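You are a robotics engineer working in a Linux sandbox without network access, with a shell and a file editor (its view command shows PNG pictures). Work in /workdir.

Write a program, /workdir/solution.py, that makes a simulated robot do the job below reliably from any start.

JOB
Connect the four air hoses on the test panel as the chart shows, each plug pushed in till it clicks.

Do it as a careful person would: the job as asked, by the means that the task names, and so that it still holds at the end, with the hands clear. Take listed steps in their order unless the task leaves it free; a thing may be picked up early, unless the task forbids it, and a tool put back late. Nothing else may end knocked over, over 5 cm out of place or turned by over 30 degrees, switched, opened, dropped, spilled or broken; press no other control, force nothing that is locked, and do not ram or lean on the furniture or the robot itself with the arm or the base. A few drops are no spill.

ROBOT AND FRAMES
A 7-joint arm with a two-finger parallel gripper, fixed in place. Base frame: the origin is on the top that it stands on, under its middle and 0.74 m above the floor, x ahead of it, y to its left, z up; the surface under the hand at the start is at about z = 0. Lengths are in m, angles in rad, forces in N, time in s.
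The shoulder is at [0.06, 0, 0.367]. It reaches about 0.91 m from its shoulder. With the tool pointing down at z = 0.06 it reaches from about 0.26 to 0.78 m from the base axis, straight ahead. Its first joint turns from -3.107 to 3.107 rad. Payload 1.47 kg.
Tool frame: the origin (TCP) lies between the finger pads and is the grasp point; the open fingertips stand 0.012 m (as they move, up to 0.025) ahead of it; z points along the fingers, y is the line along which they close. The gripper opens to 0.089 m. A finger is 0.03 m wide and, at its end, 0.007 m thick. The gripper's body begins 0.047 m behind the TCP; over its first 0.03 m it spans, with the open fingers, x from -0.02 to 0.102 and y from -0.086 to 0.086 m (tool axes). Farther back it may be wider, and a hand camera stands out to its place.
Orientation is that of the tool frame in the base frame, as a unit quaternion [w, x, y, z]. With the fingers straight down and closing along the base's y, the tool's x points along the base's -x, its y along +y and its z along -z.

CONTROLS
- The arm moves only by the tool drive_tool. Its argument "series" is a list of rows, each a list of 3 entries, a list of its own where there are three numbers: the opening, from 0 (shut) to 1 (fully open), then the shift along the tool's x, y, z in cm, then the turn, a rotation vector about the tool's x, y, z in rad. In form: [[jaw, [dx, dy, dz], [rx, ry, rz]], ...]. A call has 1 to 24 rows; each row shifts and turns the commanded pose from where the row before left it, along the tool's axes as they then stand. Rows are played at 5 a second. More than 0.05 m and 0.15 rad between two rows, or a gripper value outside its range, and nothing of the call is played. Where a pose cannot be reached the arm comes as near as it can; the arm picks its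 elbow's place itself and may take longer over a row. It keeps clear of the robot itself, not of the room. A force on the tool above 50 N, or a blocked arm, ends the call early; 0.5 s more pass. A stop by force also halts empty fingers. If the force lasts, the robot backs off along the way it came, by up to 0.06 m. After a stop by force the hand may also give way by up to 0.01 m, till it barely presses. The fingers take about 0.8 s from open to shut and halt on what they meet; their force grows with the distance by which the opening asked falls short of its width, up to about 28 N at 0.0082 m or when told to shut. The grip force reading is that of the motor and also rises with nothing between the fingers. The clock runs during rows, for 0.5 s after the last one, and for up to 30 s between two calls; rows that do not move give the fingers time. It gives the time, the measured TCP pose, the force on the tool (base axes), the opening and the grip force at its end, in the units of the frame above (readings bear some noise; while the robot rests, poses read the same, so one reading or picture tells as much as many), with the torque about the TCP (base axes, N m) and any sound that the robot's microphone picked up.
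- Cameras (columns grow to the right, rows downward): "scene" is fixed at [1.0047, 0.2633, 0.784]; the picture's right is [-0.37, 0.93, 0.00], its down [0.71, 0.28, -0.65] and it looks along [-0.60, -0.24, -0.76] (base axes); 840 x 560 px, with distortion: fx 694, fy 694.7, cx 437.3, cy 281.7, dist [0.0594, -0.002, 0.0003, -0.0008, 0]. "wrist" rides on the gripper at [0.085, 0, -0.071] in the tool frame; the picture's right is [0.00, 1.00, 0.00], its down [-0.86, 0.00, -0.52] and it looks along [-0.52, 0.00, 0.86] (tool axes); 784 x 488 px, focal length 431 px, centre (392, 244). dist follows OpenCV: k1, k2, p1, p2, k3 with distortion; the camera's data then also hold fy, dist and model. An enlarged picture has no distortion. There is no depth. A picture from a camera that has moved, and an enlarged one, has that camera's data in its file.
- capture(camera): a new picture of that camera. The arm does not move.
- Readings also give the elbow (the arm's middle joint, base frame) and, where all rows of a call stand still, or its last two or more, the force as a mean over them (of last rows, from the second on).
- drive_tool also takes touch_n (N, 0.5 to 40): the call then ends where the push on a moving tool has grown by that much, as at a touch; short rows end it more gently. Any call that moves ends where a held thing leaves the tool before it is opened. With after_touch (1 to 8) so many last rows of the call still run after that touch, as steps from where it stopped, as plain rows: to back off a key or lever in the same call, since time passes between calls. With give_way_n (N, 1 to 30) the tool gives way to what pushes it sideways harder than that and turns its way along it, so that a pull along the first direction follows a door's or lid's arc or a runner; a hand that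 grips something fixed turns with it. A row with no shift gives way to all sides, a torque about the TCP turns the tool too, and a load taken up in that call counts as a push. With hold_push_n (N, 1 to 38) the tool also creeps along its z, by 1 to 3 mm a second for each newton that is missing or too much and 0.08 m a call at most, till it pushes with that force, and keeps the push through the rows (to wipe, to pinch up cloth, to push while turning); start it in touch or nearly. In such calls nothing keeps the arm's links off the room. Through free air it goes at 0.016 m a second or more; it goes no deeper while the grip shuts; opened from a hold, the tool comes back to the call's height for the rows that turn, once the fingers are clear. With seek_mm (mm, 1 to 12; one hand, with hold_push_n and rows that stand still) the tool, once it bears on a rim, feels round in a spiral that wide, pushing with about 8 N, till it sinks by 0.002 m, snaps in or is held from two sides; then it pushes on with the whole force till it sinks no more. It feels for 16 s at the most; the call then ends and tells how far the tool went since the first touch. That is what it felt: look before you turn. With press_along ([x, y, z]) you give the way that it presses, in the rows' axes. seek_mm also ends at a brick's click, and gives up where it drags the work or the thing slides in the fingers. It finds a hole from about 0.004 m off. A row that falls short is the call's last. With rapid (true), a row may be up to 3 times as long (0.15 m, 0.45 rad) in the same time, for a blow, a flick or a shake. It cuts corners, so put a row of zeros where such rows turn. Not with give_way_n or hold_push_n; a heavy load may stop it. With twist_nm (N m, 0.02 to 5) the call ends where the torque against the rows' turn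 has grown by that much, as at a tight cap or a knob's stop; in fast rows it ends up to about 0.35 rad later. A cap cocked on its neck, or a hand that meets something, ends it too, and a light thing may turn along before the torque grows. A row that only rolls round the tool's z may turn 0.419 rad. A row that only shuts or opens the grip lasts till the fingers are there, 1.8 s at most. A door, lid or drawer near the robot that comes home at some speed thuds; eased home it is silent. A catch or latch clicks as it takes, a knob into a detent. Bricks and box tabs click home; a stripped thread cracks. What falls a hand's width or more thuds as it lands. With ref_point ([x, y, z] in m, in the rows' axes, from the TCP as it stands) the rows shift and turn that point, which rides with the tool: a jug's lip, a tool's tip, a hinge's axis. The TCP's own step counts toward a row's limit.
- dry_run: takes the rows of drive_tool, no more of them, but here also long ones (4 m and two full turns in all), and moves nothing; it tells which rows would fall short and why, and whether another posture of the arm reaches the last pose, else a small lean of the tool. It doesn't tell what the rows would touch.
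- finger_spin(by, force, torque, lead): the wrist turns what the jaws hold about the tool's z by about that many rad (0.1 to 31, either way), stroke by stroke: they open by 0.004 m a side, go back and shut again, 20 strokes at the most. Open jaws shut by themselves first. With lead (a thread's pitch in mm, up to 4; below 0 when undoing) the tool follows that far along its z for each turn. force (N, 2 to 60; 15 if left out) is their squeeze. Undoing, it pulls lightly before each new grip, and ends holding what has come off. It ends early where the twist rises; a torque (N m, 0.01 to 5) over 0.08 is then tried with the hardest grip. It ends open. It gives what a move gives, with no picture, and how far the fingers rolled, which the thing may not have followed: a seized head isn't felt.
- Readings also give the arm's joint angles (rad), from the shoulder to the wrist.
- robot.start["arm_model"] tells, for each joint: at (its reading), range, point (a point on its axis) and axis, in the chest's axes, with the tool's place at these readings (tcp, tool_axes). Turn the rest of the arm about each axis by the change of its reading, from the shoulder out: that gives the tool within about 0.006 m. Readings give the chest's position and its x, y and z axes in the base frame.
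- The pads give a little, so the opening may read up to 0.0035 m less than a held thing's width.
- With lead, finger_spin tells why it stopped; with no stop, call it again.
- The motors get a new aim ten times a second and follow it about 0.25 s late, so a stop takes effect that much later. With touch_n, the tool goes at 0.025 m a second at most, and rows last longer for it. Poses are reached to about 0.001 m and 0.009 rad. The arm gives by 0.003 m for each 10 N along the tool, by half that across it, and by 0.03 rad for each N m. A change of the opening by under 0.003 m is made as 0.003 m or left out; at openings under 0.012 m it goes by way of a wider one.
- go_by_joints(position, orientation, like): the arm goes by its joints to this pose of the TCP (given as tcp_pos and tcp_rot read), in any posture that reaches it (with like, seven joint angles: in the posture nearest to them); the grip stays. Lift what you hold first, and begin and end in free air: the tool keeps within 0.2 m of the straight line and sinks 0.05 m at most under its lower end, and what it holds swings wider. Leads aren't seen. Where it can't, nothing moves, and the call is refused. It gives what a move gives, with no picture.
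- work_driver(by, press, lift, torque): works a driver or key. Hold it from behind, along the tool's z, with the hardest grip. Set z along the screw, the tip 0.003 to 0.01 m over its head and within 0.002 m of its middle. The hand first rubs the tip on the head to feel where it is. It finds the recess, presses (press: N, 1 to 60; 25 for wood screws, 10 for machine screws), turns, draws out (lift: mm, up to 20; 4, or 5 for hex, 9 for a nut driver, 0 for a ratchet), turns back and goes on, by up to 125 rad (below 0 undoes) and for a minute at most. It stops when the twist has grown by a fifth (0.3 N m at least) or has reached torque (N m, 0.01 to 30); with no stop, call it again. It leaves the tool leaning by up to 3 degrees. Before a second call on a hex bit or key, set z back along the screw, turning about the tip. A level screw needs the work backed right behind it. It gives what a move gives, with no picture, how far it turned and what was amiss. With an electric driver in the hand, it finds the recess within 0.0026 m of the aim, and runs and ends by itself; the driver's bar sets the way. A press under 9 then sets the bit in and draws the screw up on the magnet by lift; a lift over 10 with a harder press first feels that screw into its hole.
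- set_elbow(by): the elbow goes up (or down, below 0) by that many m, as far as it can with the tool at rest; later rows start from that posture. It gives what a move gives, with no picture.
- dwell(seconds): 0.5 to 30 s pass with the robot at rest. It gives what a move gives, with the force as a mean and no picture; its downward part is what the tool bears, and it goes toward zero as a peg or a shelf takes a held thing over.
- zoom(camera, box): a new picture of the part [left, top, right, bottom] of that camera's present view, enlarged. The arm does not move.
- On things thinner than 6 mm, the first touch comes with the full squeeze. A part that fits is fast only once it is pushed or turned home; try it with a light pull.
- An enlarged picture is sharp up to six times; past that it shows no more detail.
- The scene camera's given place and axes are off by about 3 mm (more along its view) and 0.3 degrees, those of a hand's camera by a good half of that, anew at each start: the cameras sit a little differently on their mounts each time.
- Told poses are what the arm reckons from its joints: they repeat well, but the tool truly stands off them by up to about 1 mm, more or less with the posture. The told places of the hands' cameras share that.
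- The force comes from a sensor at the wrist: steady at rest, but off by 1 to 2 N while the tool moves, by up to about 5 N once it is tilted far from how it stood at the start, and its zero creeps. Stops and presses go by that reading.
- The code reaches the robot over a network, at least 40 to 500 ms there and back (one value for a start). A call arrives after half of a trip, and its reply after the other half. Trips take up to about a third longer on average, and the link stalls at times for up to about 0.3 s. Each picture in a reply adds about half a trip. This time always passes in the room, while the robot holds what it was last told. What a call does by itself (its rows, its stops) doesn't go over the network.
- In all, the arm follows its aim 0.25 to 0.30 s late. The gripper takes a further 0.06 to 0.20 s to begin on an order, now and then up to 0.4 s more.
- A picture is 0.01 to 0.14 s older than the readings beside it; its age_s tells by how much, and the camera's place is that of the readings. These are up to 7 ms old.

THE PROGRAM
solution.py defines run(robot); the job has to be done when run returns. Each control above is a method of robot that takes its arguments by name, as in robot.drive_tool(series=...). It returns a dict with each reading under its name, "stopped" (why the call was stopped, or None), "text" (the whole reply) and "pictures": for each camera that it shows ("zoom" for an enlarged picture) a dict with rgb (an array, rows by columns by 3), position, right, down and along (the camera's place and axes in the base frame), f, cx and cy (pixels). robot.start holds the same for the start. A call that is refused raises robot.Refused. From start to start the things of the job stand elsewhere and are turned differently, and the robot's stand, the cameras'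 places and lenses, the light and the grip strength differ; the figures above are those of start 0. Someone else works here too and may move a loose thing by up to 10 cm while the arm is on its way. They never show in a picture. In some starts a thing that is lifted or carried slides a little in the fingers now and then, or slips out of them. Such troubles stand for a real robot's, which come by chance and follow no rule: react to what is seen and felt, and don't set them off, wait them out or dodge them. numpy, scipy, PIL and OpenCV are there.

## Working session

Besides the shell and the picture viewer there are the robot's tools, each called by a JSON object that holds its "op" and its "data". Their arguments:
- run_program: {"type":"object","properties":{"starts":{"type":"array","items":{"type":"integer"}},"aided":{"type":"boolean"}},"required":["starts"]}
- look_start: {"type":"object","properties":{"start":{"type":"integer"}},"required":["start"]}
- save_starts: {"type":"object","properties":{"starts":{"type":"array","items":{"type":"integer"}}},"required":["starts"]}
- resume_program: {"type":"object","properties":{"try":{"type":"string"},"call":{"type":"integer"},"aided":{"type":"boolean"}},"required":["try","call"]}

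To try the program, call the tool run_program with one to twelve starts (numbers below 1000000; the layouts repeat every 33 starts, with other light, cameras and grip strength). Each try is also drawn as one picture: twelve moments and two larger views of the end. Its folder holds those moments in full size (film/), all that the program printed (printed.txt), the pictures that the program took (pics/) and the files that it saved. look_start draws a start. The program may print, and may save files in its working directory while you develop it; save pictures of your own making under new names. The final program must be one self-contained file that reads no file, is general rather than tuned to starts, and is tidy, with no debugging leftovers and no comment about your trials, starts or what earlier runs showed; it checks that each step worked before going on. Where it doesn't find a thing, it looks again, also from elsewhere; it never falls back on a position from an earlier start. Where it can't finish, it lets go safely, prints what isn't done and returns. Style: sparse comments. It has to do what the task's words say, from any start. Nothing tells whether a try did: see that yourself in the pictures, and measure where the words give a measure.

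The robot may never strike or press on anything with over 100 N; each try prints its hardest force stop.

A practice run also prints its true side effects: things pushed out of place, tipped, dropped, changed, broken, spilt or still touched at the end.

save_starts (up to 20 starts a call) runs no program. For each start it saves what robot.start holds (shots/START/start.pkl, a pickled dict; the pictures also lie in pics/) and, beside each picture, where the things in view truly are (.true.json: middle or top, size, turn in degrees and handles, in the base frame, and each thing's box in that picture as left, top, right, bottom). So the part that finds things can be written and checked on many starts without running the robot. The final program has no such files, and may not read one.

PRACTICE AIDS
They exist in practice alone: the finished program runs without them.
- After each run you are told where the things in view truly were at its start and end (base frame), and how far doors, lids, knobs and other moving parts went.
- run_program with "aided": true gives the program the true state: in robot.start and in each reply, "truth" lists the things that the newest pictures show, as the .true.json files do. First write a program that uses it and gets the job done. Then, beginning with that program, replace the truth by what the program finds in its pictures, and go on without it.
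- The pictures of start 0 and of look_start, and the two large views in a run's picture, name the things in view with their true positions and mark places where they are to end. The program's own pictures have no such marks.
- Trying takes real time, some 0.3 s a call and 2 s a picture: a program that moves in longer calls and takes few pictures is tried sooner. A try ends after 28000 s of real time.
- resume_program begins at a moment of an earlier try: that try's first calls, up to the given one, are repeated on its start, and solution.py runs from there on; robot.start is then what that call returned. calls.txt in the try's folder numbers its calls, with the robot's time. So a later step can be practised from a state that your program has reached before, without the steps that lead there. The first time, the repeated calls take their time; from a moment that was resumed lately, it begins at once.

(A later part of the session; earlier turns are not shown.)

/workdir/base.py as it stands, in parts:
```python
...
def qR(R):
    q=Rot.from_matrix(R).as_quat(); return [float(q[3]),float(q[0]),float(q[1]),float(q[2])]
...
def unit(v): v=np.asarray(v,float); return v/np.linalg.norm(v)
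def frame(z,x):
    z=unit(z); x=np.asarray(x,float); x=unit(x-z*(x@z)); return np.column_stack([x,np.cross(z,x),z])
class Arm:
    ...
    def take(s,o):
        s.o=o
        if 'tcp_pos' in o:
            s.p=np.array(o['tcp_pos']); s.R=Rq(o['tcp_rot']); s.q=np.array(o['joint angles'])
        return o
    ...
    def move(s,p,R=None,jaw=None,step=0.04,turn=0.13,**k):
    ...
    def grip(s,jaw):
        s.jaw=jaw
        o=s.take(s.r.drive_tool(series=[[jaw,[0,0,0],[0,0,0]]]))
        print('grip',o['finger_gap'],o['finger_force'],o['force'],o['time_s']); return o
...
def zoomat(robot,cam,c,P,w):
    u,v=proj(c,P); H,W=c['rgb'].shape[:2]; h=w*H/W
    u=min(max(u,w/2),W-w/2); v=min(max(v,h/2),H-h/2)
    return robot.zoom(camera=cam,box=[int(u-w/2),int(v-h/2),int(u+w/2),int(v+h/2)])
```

{"op": "run_program", "data": {"starts": [0], "aided": true}}

```text
start 0: the program ran to its end; ended at 9 s after 14 calls; force stops 0; side effects: none; picture: runs/003_start0/film.png
truly, at the start (base frame, m): blue air hose middle [0.469, 0.085, 0.012]; blue hose plug middle [0.697, 0.087, 0.016], turned -89.0 degrees; blue hose plug middle [0.242, 0.082, 0.016], turned -89.0 degrees; red air hose middle [0.47, 0.003, 0.012]; red hose plug middle [0.698, 0.005, 0.016], turned -89.0 degrees; red hose plug middle [0.242, 0.0, 0.016], turned -89.0 degrees; yellow air hose middle [0.469, 0.126, 0.012]; yellow hose plug middle [0.697, 0.128, 0.016], turned -89.0 degrees; yellow hose plug middle [0.241, 0.123, 0.016], turned -89.0 degrees; green air hose middle [0.47, 0.044, 0.012]; green hose plug middle [0.698, 0.046, 0.016], turned -89.0 degrees; green hose plug middle [0.242, 0.041, 0.016], turned -89.0 degrees; hose board middle [0.469, 0.07, 0.005], turned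 -179.0 degrees; air test panel middle [0.431, -0.127, 0.021], turned -175.0 degrees
truly, at the end (base frame, m): blue air hose middle [0.469, 0.085, 0.012]; blue hose plug middle [0.697, 0.087, 0.016], turned -89.0 degrees; blue hose plug middle [0.242, 0.082, 0.016], turned -89.0 degrees; red air hose middle [0.47, 0.003, 0.012]; red hose plug middle [0.698, 0.005, 0.016], turned -89.0 degrees; red hose plug middle [0.242, 0.0, 0.016], turned -89.0 degrees; yellow air hose middle [0.469, 0.126, 0.012]; yellow hose plug middle [0.697, 0.128, 0.016], turned -89.0 degrees; yellow hose plug middle [0.241, 0.123, 0.016], turned -89.0 degrees; green air hose middle [0.47, 0.044, 0.012]; green hose plug middle [0.698, 0.046, 0.016], turned -89.0 degrees; green hose plug middle [0.242, 0.041, 0.016], turned -89.0 degrees; hose board middle [0.469, 0.07, 0.005], turned -179.0 degrees; air test panel middle [0.431, -0.127, 0.021], turned -175.0 degrees; hose chart middle [0.512, -0.361, 0.133], turned -172.0 degrees
dict_keys(['stopped', 'text', 'time_s', 'tcp_pos', 'tcp_rot', 'force', 'moment', 'finger_gap', 'finger_force', 'joint angles', 'elbow', 'chest position', 'chest axes', 'truth', 'pictures', 'arm_model'])
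[-0.0015  0.     -1.005 ]
move t 2.1 err [ 0.0005  0.0004 -0.0004] [ 0.    -0.001  0.   ] F [-0.3, 0.2, 0.0] gap 0.0888 q [ 2.096 -0.586 -2.093  1.775 -0.464  1.651 -2.969]
time_s: 2.1
tcp_pos: [0.4663, -0.0996, 0.2548]
tcp_rot: [-0.269, 0.0, 0.963, 0.0]
force: [-0.3, 0.2, 0.0]
moment: [-0.08, -0.06, 0.0]
finger_gap: 0.0888
finger_force: 0.1
joint angles: [2.096, -0.586, -2.093, 1.775, -0.464, 1.651, -2.969]
elbow: [0.1919, -0.136, 0.597]
joints allow a turn about the tool's z of: [6.283, -0.524]
chest position: [-0.0002, 0.0, 0.3671]
chest axes: [[1.0, 0.0, 0.0], [0.0, 1.0, 0.0], [0.0, 0.0, 1.0]] dict_keys(['stopped', 'text', 'time_s', 'tcp_pos', 'tcp_rot', 'force', 'moment', 'finger_gap', 'finger_force', 'joint angles', 'elbow', "joints allow a turn about the tool's z of", 'chest position', 'chest axes', 'truth', 'pictures']) dict_keys([])
taken dict_keys(['stopped', 'text', 'taken', 'truth', 'pictures'])
3.01 times; it has an f, cx and cy of its own {'position': array([ 0.4293, -0.0998,  0.3599]), 'right': array([ 0.0004,  1.    , -0.0015]), 'down': array([ 1.    , -0.0004, -0.    ]), 'along': array([-0.    , -0.0015, -1.    ]), 'f': 1299.4, 'cx': 352.8, 'cy': -247.0, 'age_s': 0.125} (488, 784, 3)
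move t 4.9 err [-0.0721 -0.0446  0.0445] [ 0.001  0.003 -0.002] F [-0.2, 0.2, -0.7] gap 0.0888 q [ 3.026 -1.414 -2.375  0.386 -0.672  1.99  -2.974]
move t 7.2 err [ 0.0682 -0.0338 -0.0068] [-0.373  0.264 -1.374] F [-0.2, 0.7, 0.1] gap 0.0152 q [ 2.569 -1.62  -1.407  1.171 -1.529  2.098 -3.058]
move t 8.9 err [-0.0004  0.0002 -0.0007] [-0.009  0.002 -0.   ] F [0.3, 0.2, -0.4] gap 0.0152 q [ 2.082 -1.712 -1.417  2.028 -1.634  1.778 -2.571]
```

```bash
cd /workdir; ls runs/003_start0 runs/003_start0/pics runs/003_start0/film; cat runs/003_start0/calls.txt; cd runs/003_start0/pics; python3 -c "
import cv2,glob,numpy as np
f=sorted(glob.glob('*.png')); print(f)
ims=[cv2.resize(cv2.imread(x),(784,488)) if cv2.imread(x).shape[0]!=488 else cv2.imread(x) for x in f if not x.startswith('000')]
while len(ims)%2: ims.append(ims[0]*0)
cv2.imwrite('/workdir/tmp/a.png',np.vstack([np.hstack(ims[i:i+2]) for i in range(0,4,2)]))
cv2.imwrite('/workdir/tmp/b.png',np.vstack([np.hstack(ims[i:i+2]) for i in range(4,len(ims),2)]))
"
```

```text
runs/003_start0:
calls.txt
film
film.png
pics
printed.txt
solution.py

runs/003_start0/film:
00_0s.png
01_0s.png
02_0s.png
03_5s.png
04_5s.png
05_5s.png
06_5s.png
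07_5s.png
08_5s.png
09_9s.png
10_9s.png
11_9s.png

runs/003_start0/pics:
000_scene.json
000_scene.png
000_wrist.json
000_wrist.png
002_wrist.json
002_wrist.png
003_zoom.json
003_zoom.png
004_zoom.json
004_zoom.png
005_zoom.json
005_zoom.png
007_wrist.json
007_wrist.png
009_zoom.json
009_zoom.png
011_zoom.json
011_zoom.png
013_zoom.json
013_zoom.png
014_wrist.json
014_wrist.png
015_zoom.json
015_zoom.png
1 2.1 s drive_tool
2 2.2 s capture
3 2.4 s zoom
4 2.6 s zoom
5 2.8 s zoom
6 4.9 s drive_tool
7 5.0 s capture
8 5.4 s zoom
9 7.2 s drive_tool
10 7.3 s zoom
11 8.9 s drive_tool
12 9.0 s zoom
13 9.1 s capture
14 9.3 s zoom
['000_scene.png', '000_wrist.png', '002_wrist.png', '003_zoom.png', '004_zoom.png', '005_zoom.png', '007_wrist.png', '009_zoom.png', '011_zoom.png', '013_zoom.png', '014_wrist.png', '015_zoom.png']
```

View /workdir/tmp/a.png

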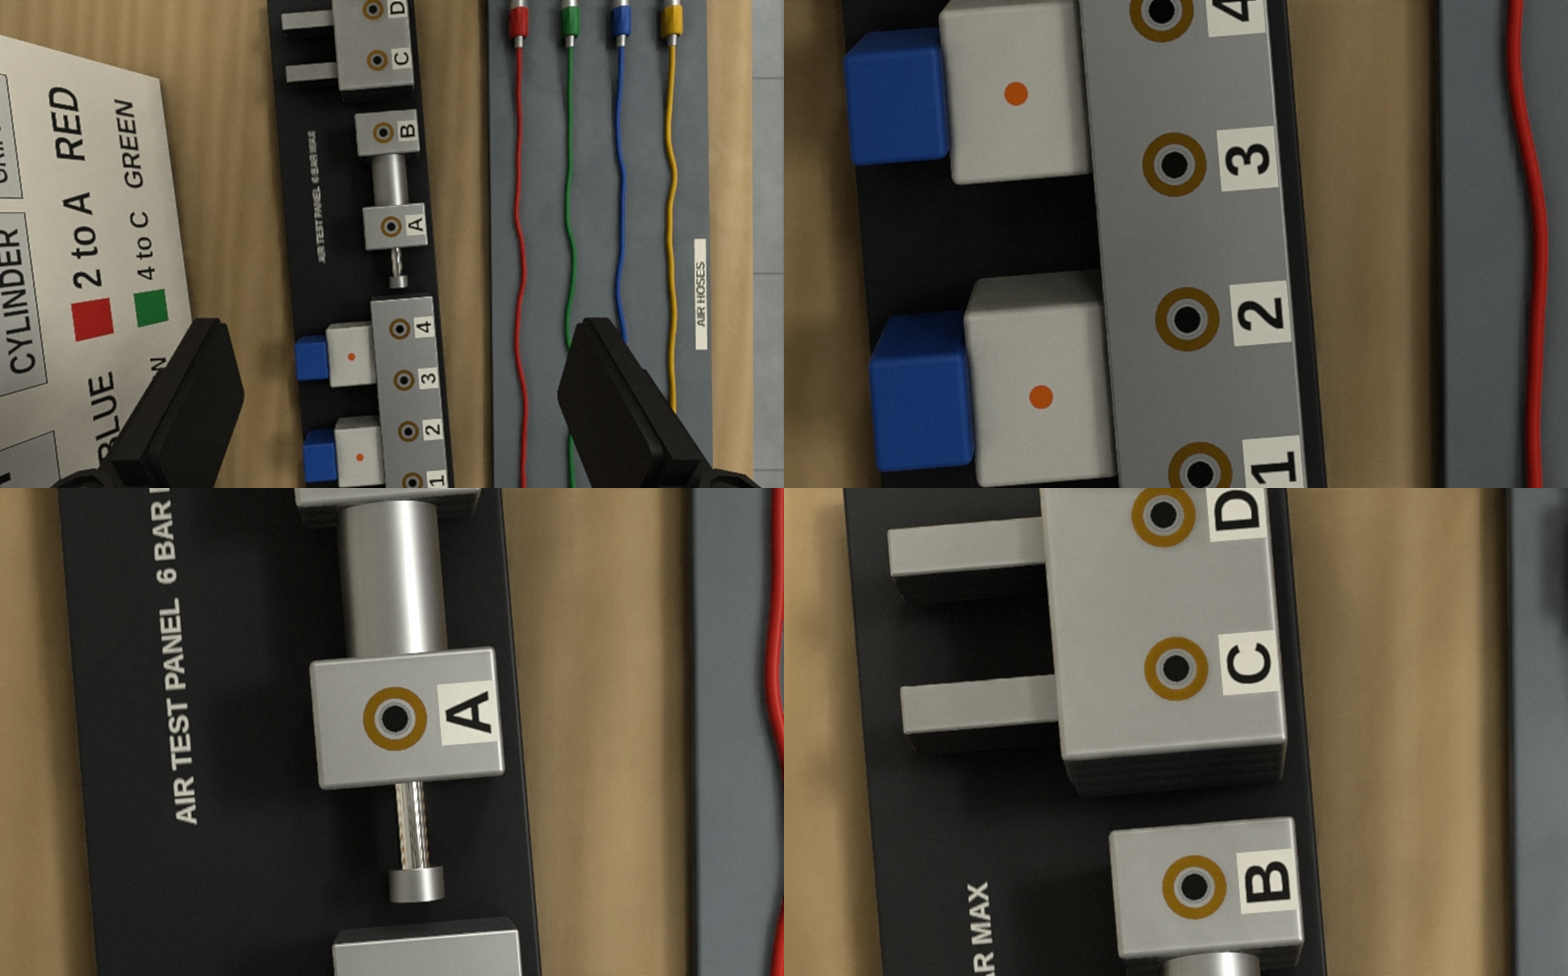

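View /workdir/tmp/b.png

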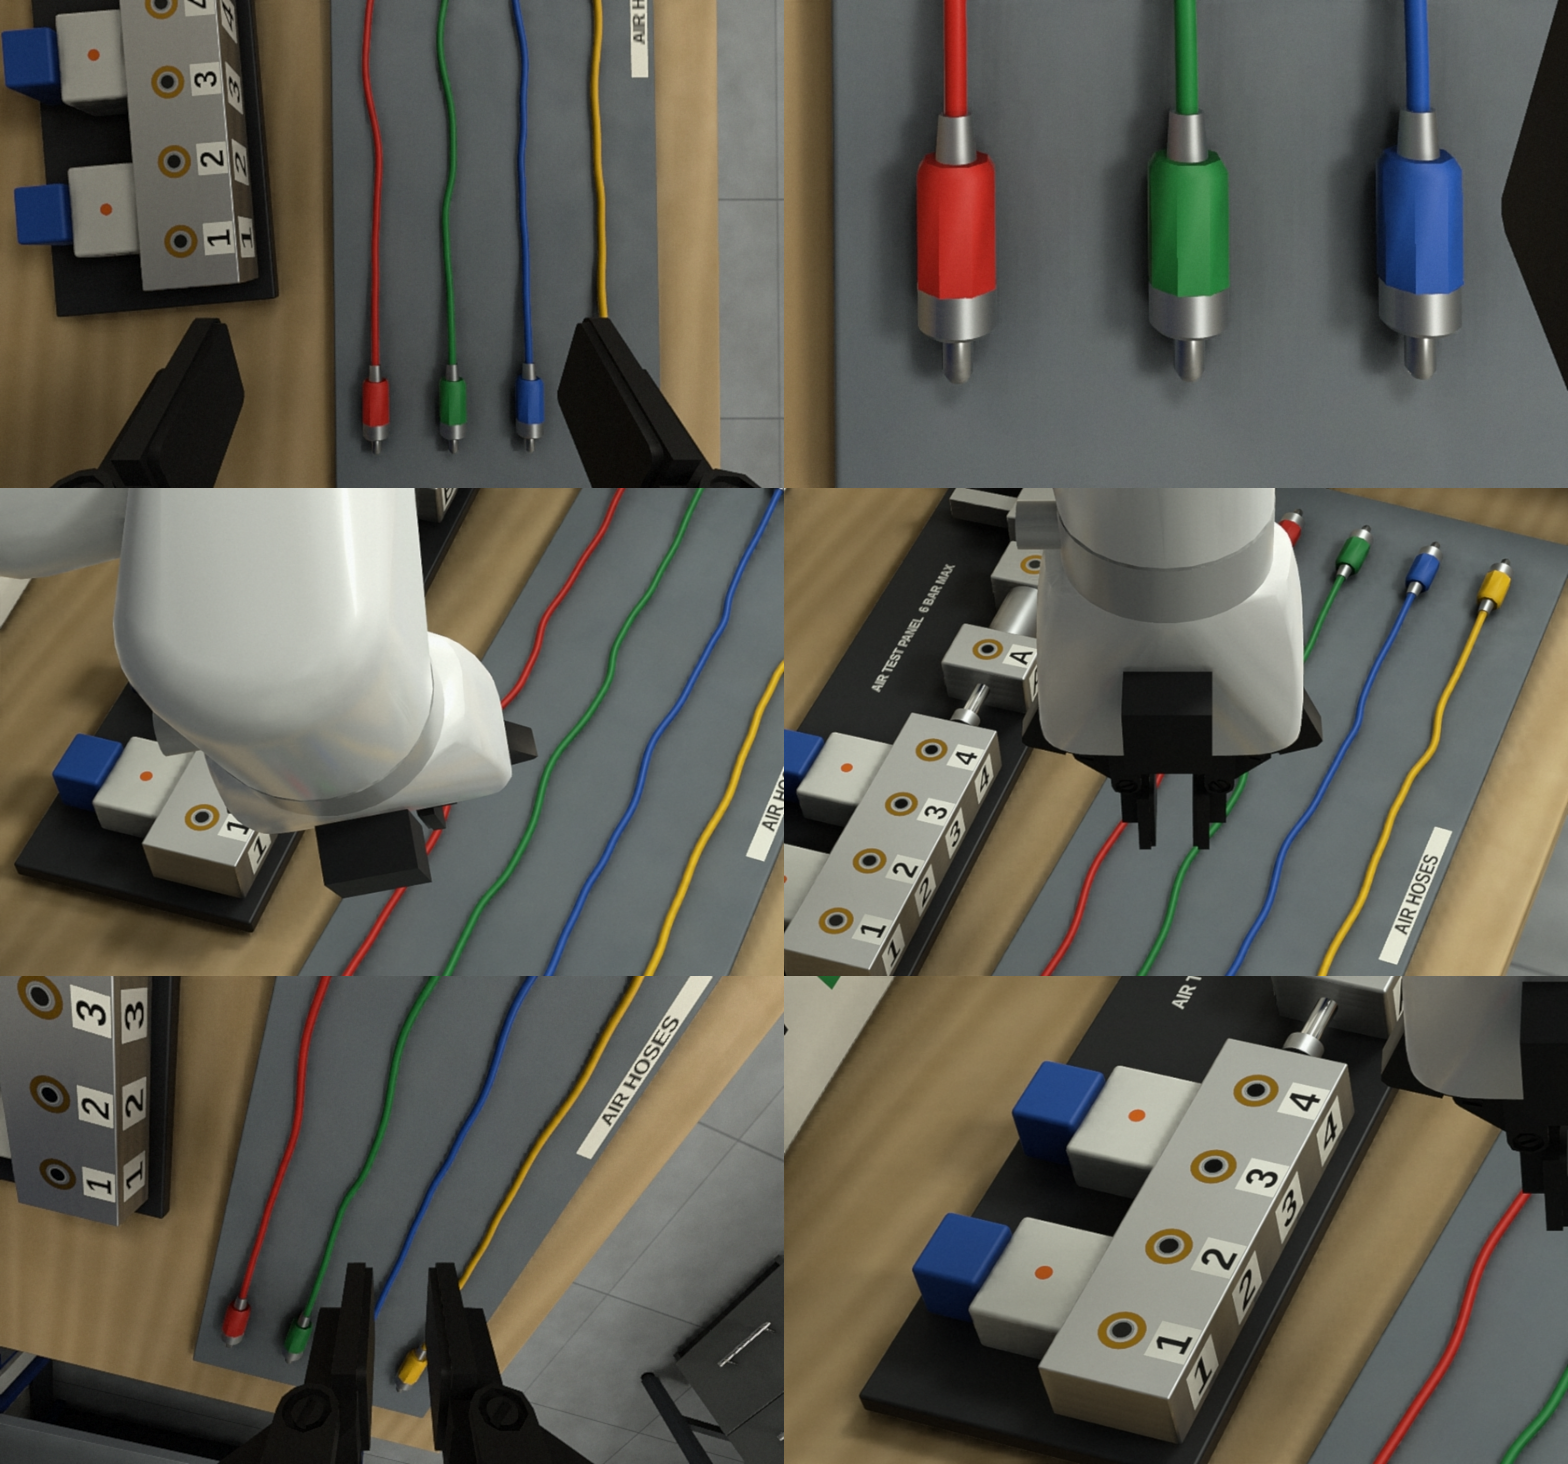

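```bash
cd /workdir; cat > tools.py <<'EOF'
import json,cv2,numpy as np,pickle
np.set_printoptions(precision=4, suppress=True, linewidth=160)
def load(path):
    c=json.load(open(path+'.json'))
    for k in ('position','right','down','along','dist'):
        if k in c: c[k]=np.array(c[k],float)
    c['rgb']=cv2.imread(path+'.png')[...,::-1].copy(); return c
def back(c,uv,z):
    uv=np.asarray(uv,float); d=c['along']+(uv[...,:1]-c['cx'])/c['f']*c['right']+(uv[...,1:]-c['cy'])/c['f']*c['down']
    return c['position']+d*((z-c['position'][2])/d[...,2:])
def truth(s):
    T=[]
    for cam in('scene','wrist'):
        for t in json.load(open(f'shots/{s}/pics/000_{cam}.true.json'))['things']:
            if not any(u['name']==t['name'] and u['centre']==t['centre'] for u in T): T.append(t)
    return T
def sheet(ims,n,out,w=None):
    ims=[cv2.imread(i) if isinstance(i,str) else i for i in ims]
    h0,w0=ims[0].shape[:2]
    if w: h0=int(h0*w/w0); w0=w
    ims=[cv2.resize(i,(w0,h0),interpolation=cv2.INTER_AREA) for i in ims]
    while len(ims)%n: ims.append(ims[0]*0)
    cv2.imwrite(out,np.vstack([np.hstack(ims[i:i+n]) for i in range(0,len(ims),n)]))
EOF
python3 -c "
from tools import *
c=load('runs/003_start0/pics/002_wrist')
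a=np.radians(-175); Rm=np.array([[np.cos(a),-np.sin(a)],[np.sin(a),np.cos(a)]])
for n,uv in dict(p1=(412,481),p2=(408,430),p3=(404,379),p4=(400,328),A=(391,225),B=(383,132),C=(377,60),D=(373,9)).items():
    P=back(c,uv,0.042); print(n,P,Rm.T@(P[:2]-[0.431,-0.127]))
c=load('runs/003_start0/pics/009_zoom')
for n,uv in dict(ferr=(402,113),bodyb=(403,152),bodyf=(404,290),collar=(404,335),tip=(404,383),l=(364,250),r=(445,250)).items(): print(n,back(c,uv,0.0165))
for s in range(33):
    T=truth(s)
    print(s,[(t['name'][:9],t['centre'][:2],t.get('yaw')) for t in T if t['name'] in('air test panel','hose board','hose chart')],len([t for t in T if 'plug' in t['name']]))
print([t for s in range(33) for t in truth(s) if t['name']=='hose chart'][:2])
"

```

```text
p1 [ 0.6036 -0.0854  0.042 ] [-0.1755 -0.0264]
p2 [ 0.566  -0.0883  0.042 ] [-0.1379 -0.0268]
p3 [ 0.5285 -0.0912  0.042 ] [-0.1002 -0.0271]
p4 [ 0.4909 -0.0941  0.042 ] [-0.0625 -0.0275]
A [ 0.415  -0.1007  0.042 ] [ 0.0136 -0.0276]
B [ 0.3465 -0.1066  0.042 ] [ 0.0824 -0.0277]
C [ 0.2935 -0.1109  0.042 ] [ 0.1356 -0.028 ]
D [ 0.2559 -0.1139  0.042 ] [ 0.1733 -0.0284]
ferr [0.671  0.0468 0.0165]
bodyb [0.6779 0.047  0.0165]
bodyf [0.7022 0.0472 0.0165]
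collar [0.7101 0.0472 0.0165]
tip [0.7185 0.0472 0.0165]
l [0.6951 0.0402 0.0165]
r [0.6951 0.0544 0.0165]
0 [('hose boar', [0.469, 0.07], -179.0), ('air test ', [0.431, -0.127], -175.0)] 8
1 [('air test ', [0.53, 0.011], 179.0), ('hose boar', [0.408, 0.212], 180.0), ('hose char', [0.48, -0.211], 179.0)] 8
2 [('air test ', [0.535, -0.077], 179.0), ('hose boar', [0.587, 0.132], 179.0), ('hose char', [0.537, -0.307], 174.0)] 8
3 [('hose char', [0.627, -0.194], 177.0), ('air test ', [0.531, 0.032], -176.0)] 8
4 [('air test ', [0.641, -0.114], 177.0), ('hose boar', [0.541, 0.068], 179.0), ('hose char', [0.621, -0.359], 167.0)] 8
5 [('hose char', [0.626, -0.262], 178.0), ('air test ', [0.548, -0.02], -179.0)] 8
6 [('hose boar', [0.64, 0.172], 180.0), ('air test ', [0.587, -0.025], 177.0)] 8
7 [('hose boar', [0.547, 0.229], 177.0)] 8
8 [('air test ', [0.477, -0.123], -177.0), ('hose boar', [0.526, 0.074], 178.0), ('hose char', [0.508, -0.349], -172.0)] 8
9 [('hose char', [0.67, -0.165], -180.0), ('air test ', [0.522, 0.037], -176.0)] 8
10 [('hose boar', [0.539, 0.17], 178.0), ('air test ', [0.477, -0.03], 177.0)] 8
11 [('air test ', [0.519, -0.026], 180.0), ('hose char', [0.481, -0.251], -171.0), ('hose boar', [0.466, 0.18], -179.0)] 8
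12 [('hose char', [0.595, -0.193], -173.0), ('air test ', [0.528, 0.023], 176.0)] 8
13 [('hose boar', [0.452, 0.072], 175.0)] 8
14 [('hose char', [0.501, -0.214], -173.0), ('air test ', [0.42, 0.03], -174.0)] 8
15 [('hose boar', [0.512, 0.179], -180.0), ('air test ', [0.526, -0.009], 177.0)] 8
16 [('hose boar', [0.552, 0.123], 180.0)] 8
17 [('hose boar', [0.637, 0.172], -178.0)] 8
18 [('hose boar', [0.607, 0.244], 180.0)] 8
19 [('hose boar', [0.57, 0.293], 180.0)] 8
20 [('hose boar', [0.542, 0.237], -179.0)] 8
21 [('air test ', [0.565, -0.071], 175.0), ('hose boar', [0.538, 0.128], 178.0), ('hose char', [0.607, -0.275], -179.0)] 8
22 [('hose char', [0.531, -0.313], -172.0), ('air test ', [0.506, -0.089], 179.0)] 8
23 [('air test ', [0.593, 0.026], -177.0), ('hose boar', [0.546, 0.21], 179.0), ('hose char', [0.672, -0.205], 178.0)] 8
24 [('hose char', [0.59, -0.22], 176.0), ('air test ', [0.572, -0.015], -177.0)] 8
25 [('hose char', [0.61, -0.284], 173.0), ('air test ', [0.503, -0.067], -175.0)] 8
26 [('hose char', [0.585, -0.208], 176.0), ('air test ', [0.581, 0.017], -179.0)] 8
27 [('hose boar', [0.481, 0.109], -176.0)] 8
28 [('air test ', [0.46, 0.029], 176.0), ('hose boar', [0.495, 0.218], -178.0), ('hose char', [0.489, -0.207], -179.0)] 8
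29 [('hose boar', [0.513, 0.092], -178.0), ('air test ', [0.492, -0.087], 179.0), ('hose char', [0.524, -0.282], -176.0)] 8
30 [('hose boar', [0.488, 0.241], -180.0)] 8
31 [] 8
32 [('hose boar', [0.604, 0.129], 179.0), ('air test ', [0.576, -0.073], 176.0)] 8
[{'name': 'hose chart', 'centre': [0.48, -0.211, 0.133], 'size': [0.42, 0.193, 0.265], 'yaw': 179.0, 'tilt': 0, 'foot_top_z': [0.0, 0.265], 'box': [588, -14, 877, 354]}, {'name': 'hose chart', 'centre': [0.537, -0.307, 0.133], 'size': [0.42, 0.193, 0.265], 'yaw': 174.0, 'tilt': 0, 'foot_top_z': [0.0, 0.265], 'box': [535, 51, 877, 369]}]
```

View /workdir/runs/003_start0/film.png

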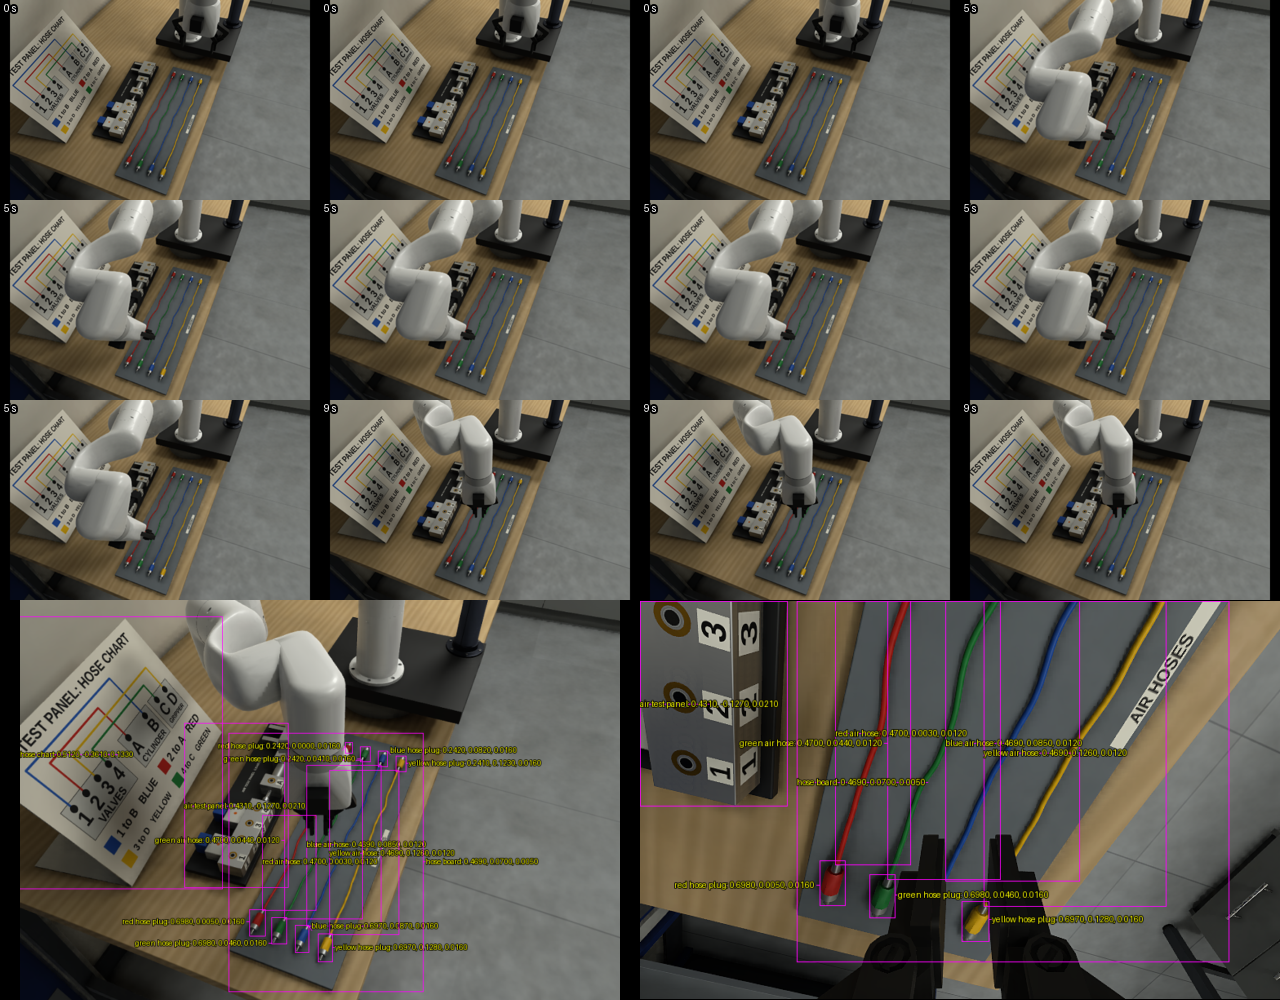

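```bash
cd /workdir; cat > kin.py <<'EOF'
def skew(a): return np.array([[0,-a[2],a[1]],[a[2],0,-a[0]],[-a[1],a[0],0]])
class Kin:
    def __init__(s,m,chest):
        s.at=np.array(m['at']); s.lo,s.hi=np.array(m['range']).T
        s.pt=np.array(m['point'])+chest; s.ax=np.array([unit(a) for a in m['axis']])
        s.tcp=np.array(m['tcp'])+chest
        u,_,v=np.linalg.svd(np.array(m['tool_axes']).T); s.R0=u@v
        s.K=[skew(a) for a in s.ax]; s.K2=[k@k for k in s.K]
    def fk(s,q):
        R=np.eye(3); t=np.zeros(3); P=np.empty((7,3)); A=np.empty((7,3))
        for i,a in enumerate(q-s.at):
            P[i]=R@s.pt[i]+t; A[i]=R@s.ax[i]
            R=R@(np.eye(3)+np.sin(a)*s.K[i]+(1-np.cos(a))*s.K2[i]); t=P[i]-R@s.pt[i]
        return R@s.tcp+t,R@s.R0,P,A
    def ik(s,p,R,q,pref=None,margin=0.12,n=60):
        q=np.array(q,float)
        for it in range(n):
            p1,R1,P,A=s.fk(q)
            e=np.r_[p-p1,0.3*Rot.from_matrix(R@R1.T).as_rotvec()]
            J=np.vstack([np.cross(A,p1-P).T,0.3*A.T])
            Ji=J.T@np.linalg.inv(J@J.T+1e-4*np.eye(6))
            dq=Ji@e
            if pref is not None and it<n-12:
                g=(pref-q)*np.array([.2,.1,.5,0,.05,0,0.0])
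                dq+=(np.eye(7)-np.linalg.pinv(J)@J)@g*0.6
            elif np.linalg.norm(e)<2e-4: break
            q=np.clip(q+dq*min(1,0.4/max(1e-9,np.abs(dq).max())),s.lo+margin,s.hi-margin)
        return q,np.linalg.norm(e)
EOF
cat > t_kin.py <<'EOF'
exec(open('base.py').read()); exec(open('kin.py').read())
for st in (0,5,17):
    d=pickle.load(open(f'shots/{st}/start.pkl','rb')); k=Kin(d['arm_model'],np.array(d['chest position']))
    p,R,P,A=k.fk(np.zeros(7)); print(d['joint angles'],d['tcp_rot']); print(p,R.ravel()); 
print(np.c_[P,A])
def tool(nose,back,th,cfg):
    # nose: plug direction; back: unit vector perpendicular to nose pointing to the hand
    z=np.cos(th)*nose-np.sin(th)*back
    return frame(z,nose if cfg=='A' else -nose)
def best(p,R):
    out=[]
    az=np.arctan2(p[1],p[0]-.06)
    for q5 in(0,):
      for q6 in (1.0,-0.5):
        for q7 in(-2,0,2):
            q0=np.array([az,0.3,0,1.2,q5,q6,q7]); q,e=k.ik(p,R,q0,q0)
            if e<1e-3: out.append(q)
    return min(out,key=lambda q:abs(q[2])+.3*abs(q[4])) if out else None
up=np.array([0,0,1.]);X=np.array([1.,0,0])
for P in([.865,.23,.016],[.83,.30,.016],[.7,0,.016]):
  for th in(35,40,45,50,55,60):
    R=tool(X,up,np.radians(th),'A'); print('far',P,th,best(np.array(P)-R@[-.01,0,.02],R))
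for P in([.18,.15,.016],[.24,0,.016],[.3,0,.016],[.41,.1,.016]):
  for th in(40,45,60):
    R=tool(-X,up,np.radians(th),'A'); print('near',P,th,best(np.array(P)-R@[-.01,0,.02],R))
for P in([.817,-.1,.062],[.76,0,.062],[.7,0,.062],[.6,-.08,.062],[.45,0,.062],[.25,-.11,.062],[.245,.04,.062]):
  for az in(60,90,120,135,150,180):
    a=np.radians(az);R=tool(-up,np.array([np.cos(a),np.sin(a),0]),np.radians(42),'A'); print('port',P,az,best(np.array(P)-R@[-.01,0,.02],R))
EOF
python3 t_kin.py
```

```text
[1.155, -0.572, -0.71, 2.524, -0.407, 1.107, -2.419] [0.001, 0.001, 1.0, 0.0]
[-0.0411  0.0001  1.2494] [-1.     -0.0003 -0.0001  0.0003 -1.     -0.0001 -0.0001 -0.0001  1.    ]
[-0.618, -0.197, 0.01, 2.22, 0.002, 1.119, 2.532] [0.0, 0.0, 1.0, 0.0]
[-0.0408  0.      1.2493] [-1.      0.0001  0.0001 -0.0001 -1.     -0.0001  0.0001 -0.0001  1.    ]
[0.618, 0.073, 0.105, 1.998, -0.009, 1.072, -2.416] [0.0, 0.0, 1.0, 0.0]
[-0.0407  0.0001  1.2494] [-1.      0.0002  0.0001 -0.0002 -1.     -0.      0.0001 -0.      1.    ]
[[ 0.0601  0.      0.367   0.      0.      1.    ]
 [ 0.0601  0.      0.367   0.0001  1.      0.    ]
 [ 0.0601  0.      0.6601 -0.      0.      1.    ]
 [ 0.1126  0.      0.6601  0.0001  1.     -0.    ]
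 [ 0.0352  0.      1.0027 -0.      0.      1.    ]
 [ 0.0352  0.      1.0027 -0.      1.     -0.0001]
 [-0.0408  0.      1.0996  0.0001 -0.      1.    ]]
far [0.865, 0.23, 0.016] 35 [ 0.3009  1.5437 -0.1475  0.6577 -1.4073  0.1553  1.6991]
far [0.865, 0.23, 0.016] 40 [ 0.3085  1.5365 -0.1474  0.6896 -0.9947  0.1579  1.2987]
far [0.865, 0.23, 0.016] 45 [ 0.3133  1.5438 -0.1089  0.6698 -0.6587  0.2269  0.9447]
far [0.865, 0.23, 0.016] 50 [ 0.3156  1.6131 -0.0723  0.5106 -0.4024  0.3805  0.6691]
far [0.865, 0.23, 0.016] 55 None
far [0.865, 0.23, 0.016] 60 None
far [0.83, 0.3, 0.016] 35 [ 0.4309  1.4621 -0.1322  0.7812 -1.5194  0.2563  1.8737]
far [0.83, 0.3, 0.016] 40 [ 0.4275  1.465  -0.1371  0.7831 -1.1774  0.2371  1.5444]
far [0.83, 0.3, 0.016] 45 [ 0.4281  1.4727 -0.1209  0.7685 -0.8469  0.2685  1.2141]
far [0.83, 0.3, 0.016] 50 [ 0.4241  1.5038 -0.0836  0.6903 -0.5875  0.3621  0.9368]
far [0.83, 0.3, 0.016] 55 [ 0.4502  1.6495 -0.1919  0.3974 -0.1837  0.5592  0.6478]
far [0.83, 0.3, 0.016] 60 None
far [0.7, 0, 0.016] 35 [-0.0001  1.1034  0.      1.977  -0.0003 -0.8988 -0.0001]
far [0.7, 0, 0.016] 40 [-0.0001  1.0428  0.      1.9919 -0.0004 -0.7659 -0.0001]
far [0.7, 0, 0.016] 45 [-0.0001  0.9899  0.      1.9923 -0.0004 -0.6262 -0.    ]
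far [0.7, 0, 0.016] 50 [-0.0001  0.9462  0.      1.9781 -0.0004 -0.481   0.    ]
far [0.7, 0, 0.016] 55 [-0.0002  0.9129  0.0001  1.9494 -0.0005 -0.3318  0.    ]
far [0.7, 0, 0.016] 60 [-0.0002  0.891   0.0002  1.9065 -0.0001 -0.1796 -0.0004]
near [0.18, 0.15, 0.016] 40 [ 0.6346  1.0699 -0.2758  2.0063 -2.5218 -1.0706 -0.195 ]
near [0.18, 0.15, 0.016] 45 [ 0.6494  0.9903 -0.2781  2.0909 -2.5106 -0.976  -0.1999]
near [0.18, 0.15, 0.016] 60 [ 0.7054  0.7566 -0.2834  2.3406 -2.4578 -0.6858 -0.2192]
near [0.24, 0, 0.016] 40 [ 0.1754  1.1003 -0.224   1.8662 -2.9343 -1.0843 -0.2062]
near [0.24, 0, 0.016] 45 [ 0.1743  1.0187 -0.2203  1.9568 -2.9343 -0.9861 -0.209 ]
near [0.24, 0, 0.016] 60 [ 0.1793  0.7829 -0.2279  2.226  -2.9099 -0.6891 -0.247 ]
near [0.3, 0, 0.016] 40 [-0.1611  1.2009  0.2336  1.5951  2.9343 -1.2544  0.1857]
near [0.3, 0, 0.016] 45 [-0.1639  1.1154  0.2299  1.6976  2.9343 -1.149   0.1896]
near [0.3, 0, 0.016] 60 [ 0.1665  0.8708 -0.2198  1.9923 -2.9292 -0.8326 -0.2086]
near [0.41, 0.1, 0.016] 40 None
near [0.41, 0.1, 0.016] 45 None
near [0.41, 0.1, 0.016] 60 [ 0.3363  1.1364 -0.2303  1.4    -2.8158 -1.169  -0.0309]
port [0.817, -0.1, 0.062] 60 None
port [0.817, -0.1, 0.062] 90 None
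port [0.817, -0.1, 0.062] 120 [ 0.0562  1.2045 -0.0633  1.0613 -0.9436  0.739  -1.3711]
port [0.817, -0.1, 0.062] 135 [ 0.0043  1.1022 -0.0853  1.2689 -1.1249  0.4576 -1.4085]
port [0.817, -0.1, 0.062] 150 [-0.0583  1.071  -0.1151  1.3446 -1.3013  0.1987 -1.4679]
port [0.817, -0.1, 0.062] 180 [-0.309   1.0871  0.2084  1.5385 -0.0094 -0.1884  2.8714]
port [0.76, 0, 0.062] 60 None
port [0.76, 0, 0.062] 90 None
port [0.76, 0, 0.062] 120 [ 0.2146  1.0334 -0.0427  1.3547 -1.0272  0.7852 -1.1275]
port [0.76, 0, 0.062] 135 [ 0.1641  0.9449 -0.058   1.5299 -1.2677  0.545  -1.1271]
port [0.76, 0, 0.062] 150 [ 0.0887  0.9054 -0.0635  1.602  -1.5753  0.3311 -1.0873]
port [0.76, 0, 0.062] 180 [-0.0535  0.9411  0.0997  1.8493  0.1687 -0.3863  2.9343]
port [0.7, 0, 0.062] 60 None
port [0.7, 0, 0.062] 90 [ 0.2642  1.126  -0.0151  1.1442 -0.7489  1.2093 -0.9167]
port [0.7, 0, 0.062] 120 [ 0.2172  0.8678 -0.0266  1.6517 -1.1628  0.7402 -0.9468]
port [0.7, 0, 0.062] 135 [ 0.1597  0.8002 -0.035   1.7816 -1.4571  0.5433 -0.9158]
port [0.7, 0, 0.062] 150 [ 0.2398  0.9794  0.1059  1.7022  1.3987 -0.5969  2.3976]
port [0.7, 0, 0.062] 180 [-0.1018  0.8482  0.1451  2.0958  0.1505 -0.5381  2.9343]
port [0.6, -0.08, 0.062] 60 [ 0.1056  1.0083  0.009   1.3372 -0.5947  1.3348 -0.6299]
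port [0.6, -0.08, 0.062] 90 [ 0.1196  0.7815  0.0108  1.7881 -0.9577  0.9585 -0.7145]
port [0.6, -0.08, 0.062] 120 [ 0.0426  0.6318  0.0024  2.08   -1.5223  0.6377 -0.6713]
port [0.6, -0.08, 0.062] 135 [ 0.1615  0.8461  0.1121  2.079   1.2779 -0.7194  2.7874]
port [0.6, -0.08, 0.062] 150 [ 0.3448  0.7772 -0.2429  2.3637  0.533  -0.6223 -2.9343]
port [0.6, -0.08, 0.062] 180 [-0.4301  0.7544  0.198   2.4259 -0.1295 -0.7336  2.9343]
port [0.45, 0, 0.062] 60 [ 0.2517  0.6621  0.0405  1.9851 -0.5569  1.1437 -0.3508]
port [0.45, 0, 0.062] 90 [ 0.3048  0.5251  0.0548  2.2619 -0.9447  0.9271 -0.4086]
port [0.45, 0, 0.062] 120 [ 0.2678  0.4012  0.0593  2.5063 -1.5126  0.7392 -0.3523]
port [0.45, 0, 0.062] 135 [ 0.2245  0.3541  0.0455  2.5952 -1.8731  0.6699 -0.2841]
port [0.45, 0, 0.062] 150 [ 0.377   0.7203  0.1276  2.7388  0.8382 -0.9915 -2.8812]
port [0.45, 0, 0.062] 180 None
port [0.25, -0.11, 0.062] 60 [-0.0947  0.2757  0.1187  2.7488 -0.947   0.8254 -0.1162]
port [0.25, -0.11, 0.062] 90 [-0.053   0.187   0.1498  2.9382 -1.4603  0.7623 -0.0229]
port [0.25, -0.11, 0.062] 120 None
port [0.25, -0.11, 0.062] 135 [ 2.4024  1.1663 -0.2568  3.0342  2.7129  0.3347 -2.9343]
port [0.25, -0.11, 0.062] 150 None
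port [0.25, -0.11, 0.062] 180 None
port [0.245, 0.04, 0.062] 60 [ 0.4949  0.3427  0.0716  2.6065 -0.4283  0.9169 -0.0867]
port [0.245, 0.04, 0.062] 90 [ 0.6406  0.2731  0.1163  2.7527 -0.7588  0.838  -0.0869]
port [0.245, 0.04, 0.062] 120 [ 0.7377  0.1923  0.1601  2.9271 -1.1875  0.7703 -0.0172]
port [0.245, 0.04, 0.062] 135 [ 0.7626  0.1542  0.1798  3.016  -1.4479  0.7564  0.0436]
port [0.245, 0.04, 0.062] 150 None
port [0.245, 0.04, 0.062] 180 None
```

```bash
cd /workdir; python3 - <<'EOF'
exec(open('base.py').read()); exec(open('kin.py').read())
d=pickle.load(open(f'shots/0/start.pkl','rb'))
open('model0.py','w').write('MODEL0='+repr(d['arm_model'])+'\n')
EOF
cat > kin.py <<'EOF'
def skew(a): return np.array([[0,-a[2],a[1]],[a[2],0,-a[0]],[-a[1],a[0],0]])
class Kin:
    def __init__(s,m,chest):
        s.at=np.array(m['at']); s.lo,s.hi=np.array(m['range']).T
        s.pt=np.array(m['point'])+chest; s.ax=np.array([unit(a) for a in m['axis']])
        s.tcp=np.array(m['tcp'])+chest
        u,_,v=np.linalg.svd(np.array(m['tool_axes']).T); s.R0=u@v
        s.K=[skew(a) for a in s.ax]; s.K2=[k@k for k in s.K]
    def fk(s,q):
        n=len(q); R=np.tile(np.eye(3),(n,1,1)); t=np.zeros((n,3)); P=np.empty((n,7,3)); A=np.empty((n,7,3))
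        a=(q-s.at)[:,:,None,None]; sn,cs=np.sin(a),1-np.cos(a)
        for i in range(7):
            P[:,i]=R@s.pt[i]+t; A[:,i]=R@s.ax[i]
            R=R@(np.eye(3)+sn[:,i]*s.K[i]+cs[:,i]*s.K2[i]); t=P[:,i]-R@s.pt[i]
        return R@s.tcp+t,R@s.R0,P,A
    def ik(s,p,R,q,n=40,margin=0.12,pull=0.0):
        q=np.array(q,float)
        for it in range(n):
            p1,R1,P,A=s.fk(q)
            e=np.concatenate([p-p1,0.3*Rot.from_matrix(R@R1.transpose(0,2,1)).as_rotvec()],1)
            err=np.linalg.norm(e,axis=1)
            if not pull and err.max()<1e-4: break
            Jt=np.concatenate([np.cross(A,p1[:,None]-P),0.3*A],2)
            room=np.minimum(q-s.lo,s.hi-q)-margin
            W=np.clip(room/0.2,0.05,1)[:,:,None]
            J=Jt.transpose(0,2,1)
            Ji=(W*Jt)@np.linalg.inv(J@(W*Jt)+2e-5*np.eye(6))
            dq=(Ji@e[:,:,None])[:,:,0]
            if pull and it<n-8:
                g=np.zeros_like(q); g[:,2]=-pull*q[:,2]
                g+=np.sign(s.lo+s.hi-2*q)*np.clip(0.45-room,0,1)*0.5
                dq+=g-(Ji@(J@g[:,:,None]))[:,:,0]
            q=np.clip(q+dq*np.minimum(1,0.4/(1e-9+np.abs(dq).max(1,keepdims=True))),s.lo+margin,s.hi-margin)
        return q,err
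    def postures(s,p,R):
        az=np.arctan2(p[1],p[0]-.06)
        q=np.array([[az-.6*q3,0.7,q3,1.7,q5,q6,q7] for q3 in(-.4,.4) for q5,q6 in((0,1),(-1.3,.8),(1.3,.8),(0,-.6),(1.3,-.6),(-1.3,-.6)) for q7 in(-2.3,0,2.3)])
        q,e=s.ik(p,R,q,45,pull=0.15)
        return q[e<5e-4]
    def cost(s,q):
        room=np.minimum(q-s.lo,s.hi-q)
        return q[:,2]**2+8*(np.clip(0.5-room,0,1)**2).sum(1)+0.03*q[:,4]**2+0.3*(q[:,5]<0)+5*np.clip(.75-q[:,3],0,1)**2
def tool(nose,back,th):
    return frame(np.cos(th)*nose-np.sin(th)*back,nose)
UP=np.array([0,0,1.])
def azv(a): return np.array([np.cos(a),np.sin(a),0])
EOF
cat > exp2.py <<'EOF'
def run(robot):
    a=Arm(robot); k=Kin(MODEL0,np.array([0,0,.367]))
    sc=robot.start['pictures']['scene']
    def goj(p,R,near=0.02):
        Q=k.postures(p,R); q=Q[np.argmin(k.cost(Q)+near*((Q-a.q)**2).sum(1))]
        o=a.take(robot.go_by_joints(position=list(p),orientation=qR(R),like=list(q)))
        print('goj',o['time_s'],q,a.q,a.p-p,o['stopped'],o['force']); return o
    def plugs(o,col): return sorted([t for t in o['truth'] if t['name']==col+' hose plug'],key=lambda t:-t['centre'][0])
    th=np.radians(42); G=np.array([-.010,0,.019])
    t=plugs(robot.start,'red')[0]; print(t)
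    nose=azv(np.radians(1)); c=np.array(t['centre'])-0.008*nose; c[2]=0.0165
    R=tool(nose,UP,th); p=c-R@G
    goj(p+[0,0,.08],R)
    a.grip(0.36)
    robot.capture(camera='wrist')
    a.move(p+[0,0,.01],R)
    o=a.move(p-[0,0,.01],R,touch_n=4); print(o['text'])
    print('touch dz',a.p-p)
    a.move(a.p+[0,0,.002],R)
    zoomat(robot,'scene',sc,c,140)
    a.grip(0); print('grip at',R.T@(c-a.p)); g=R.T@(c-a.p)
    robot.capture(camera='wrist')
    zoomat(robot,'scene',sc,c,140)
    a.move(a.p+[0,0,.09],R)
    port=np.array([0.566,-0.0883,0.042])
    R2=tool(-UP,azv(np.radians(100)),th)
    a.move(port+[0,0,.028+.03]-R2@g,R2)
    robot.capture(camera='scene')
    a.move(port+[0,0,.028+.004]-R2@g,R2)
    robot.capture(camera='wrist')
    zoomat(robot,'scene',sc,port+[0,0,.02],140)
    for i in range(7):
        o=a.move(port+[0,0,.028-.003*i]-R2@g,R2)
        print(o['text'].split('\n')[-3:],o['moment'])
        if o['force'][2]>30: break
    print(o['text'])
    zoomat(robot,'scene',sc,port+[0,0,.02],140)
    robot.capture(camera='wrist')
    a.grip(0.3)
    a.move(a.p-R2[:,2]*0.1,R2)
    o=robot.capture(camera='scene')
    print([t for t in o['truth'] if 'red' in t['name']])
EOF
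cat base.py model0.py kin.py exp2.py > solution.py
```

```text
(no output)
```

{"op": "run_program", "data": {"starts": [0], "aided": true}}

```text
start 0: the program ran to its end; ended at 27 s after 28 calls; force stops 1, the hardest at 51 N; side effects: none; picture: runs/004_start0/film.png
truly, at the start (base frame, m): blue air hose middle [0.469, 0.085, 0.012]; blue hose plug middle [0.697, 0.087, 0.016], turned -89.0 degrees; blue hose plug middle [0.242, 0.082, 0.016], turned -89.0 degrees; red air hose middle [0.47, 0.003, 0.012]; red hose plug middle [0.698, 0.005, 0.016], turned -89.0 degrees; red hose plug middle [0.242, 0.0, 0.016], turned -89.0 degrees; yellow air hose middle [0.469, 0.126, 0.012]; yellow hose plug middle [0.697, 0.128, 0.016], turned -89.0 degrees; yellow hose plug middle [0.241, 0.123, 0.016], turned -89.0 degrees; green air hose middle [0.47, 0.044, 0.012]; green hose plug middle [0.698, 0.046, 0.016], turned -89.0 degrees; green hose plug middle [0.242, 0.041, 0.016], turned -89.0 degrees; hose board middle [0.469, 0.07, 0.005], turned -179.0 degrees; air test panel middle [0.431, -0.127, 0.021], turned -175.0 degrees
truly, at the end (base frame, m): blue air hose middle [0.469, 0.085, 0.012]; blue hose plug middle [0.697, 0.087, 0.016], turned -89.0 degrees; red air hose middle [0.422, -0.085, 0.067]; red hose plug middle [0.566, -0.089, 0.055], turned -59.0 degrees; yellow air hose middle [0.469, 0.126, 0.012]; yellow hose plug middle [0.697, 0.128, 0.016], turned -89.0 degrees; green air hose middle [0.47, 0.044, 0.012]; green hose plug middle [0.698, 0.046, 0.016], turned -89.0 degrees; hose board middle [0.469, 0.07, 0.005], turned -179.0 degrees; air test panel middle [0.431, -0.127, 0.021], turned -175.0 degrees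; hose chart middle [0.512, -0.361, 0.133], turned -172.0 degrees
  0.637 -0.766]
["joints allow a turn about the tool's z of: [5.236, -2.443]", 'chest position: [-0.0003, 0.0, 0.3671]', 'chest axes: [[1.0, 0.0, 0.0003], [0.0, 1.0, -0.0001], [-0.0003, 0.0001, 1.0]]'] [-0.47, -0.05, -0.07]
move t 21.6 err [ 0.0008 -0.0005  0.0055] [-0.003 -0.002 -0.001] F [-5.9, -0.7, 28.6] gap 0.0136 q [ 0.459  0.689 -0.387  2.065 -0.934  0.63  -0.761]
["joints allow a turn about the tool's z of: [5.236, -2.443]", 'chest position: [-0.0004, 0.0, 0.3671]', 'chest axes: [[1.0, 0.0, 0.0005], [0.0, 1.0, -0.0001], [-0.0005, 0.0001, 1.0]]'] [-0.39, 0.09, -0.07]
STOP stopped in row 1: the force on the tool passed its limit at 51 N (the readings are from after the stop); the commanded pose is now the measured one
move t 22.8 err [ 0.0007 -0.0005  0.0086] [-0.003 -0.002 -0.001] F [0.0, -0.1, 1.2] gap 0.0136 q [ 0.459  0.688 -0.386  2.066 -0.937  0.63  -0.757]
['chest axes: [[1.0, 0.0, 0.0], [0.0, 1.0, 0.0], [0.0, 0.0, 1.0]]', 'stops so far: 1, the hardest at 51 N', 'stopped in row 1: the force on the tool passed its limit at 51 N (the readings are from after the stop); the commanded pose is now the measured one'] [-0.03, -0.05, 0.04]
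move t 23.6 err [ 0.0009 -0.0004  0.0115] [-0.007 -0.004 -0.009] F [-8.6, 0.8, 27.9] gap 0.0136 q [ 0.457  0.693 -0.382  2.059 -0.93   0.641 -0.757]
['chest position: [-0.0004, 0.0, 0.3671]', 'chest axes: [[1.0, 0.0, 0.0005], [0.0, 1.0, -0.0001], [-0.0005, 0.0001, 1.0]]', 'stops so far: 1, the hardest at 51 N'] [-0.24, 0.21, -0.01]
time_s: 23.6
tcp_pos: [0.5627, -0.0662, 0.0709]
tcp_rot: [0.277, 0.603, 0.711, -0.233]
force: [-8.6, 0.8, 27.9]
moment: [-0.24, 0.21, -0.01]
finger_gap: 0.0136
finger_force: 27.9
joint angles: [0.457, 0.693, -0.382, 2.059, -0.93, 0.641, -0.757]
elbow: [0.2699, 0.0821, 0.5617]
joints allow a turn about the tool's z of: [5.236, -2.443]
chest position: [-0.0004, 0.0, 0.3671]
chest axes: [[1.0, 0.0, 0.0005], [0.0, 1.0, -0.0001], [-0.0005, 0.0001, 1.0]]
stops so far: 1, the hardest at 51 N
grip 0.0264 0.1 [0.0, 0.0, 0.6] 25.5
move t 26.9 err [-0.0012 -0.0004 -0.0112] [0.011 0.005 0.006] F [-0.1, 0.3, 0.3] gap 0.0264 q [ 0.539  0.497 -0.305  2.107 -0.833  0.824 -0.826]
[{'name': 'red air hose', 'centre': [0.422, -0.085, 0.067], 'corners': [[0.268, -0.001, 0.016], [0.268, -0.001, 0.016], [0.549, -0.099, 0.121], [0.566, -0.088, 0.081]], 'top_z': 0.127}, {'name': 'red hose plug', 'centre': [0.566, -0.089, 0.055], 'size': [0.015, 0.015, 0.04], 'yaw': -59.0, 'tilt': 1, 'foot_top_z': [0.035, 0.075]}]
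```

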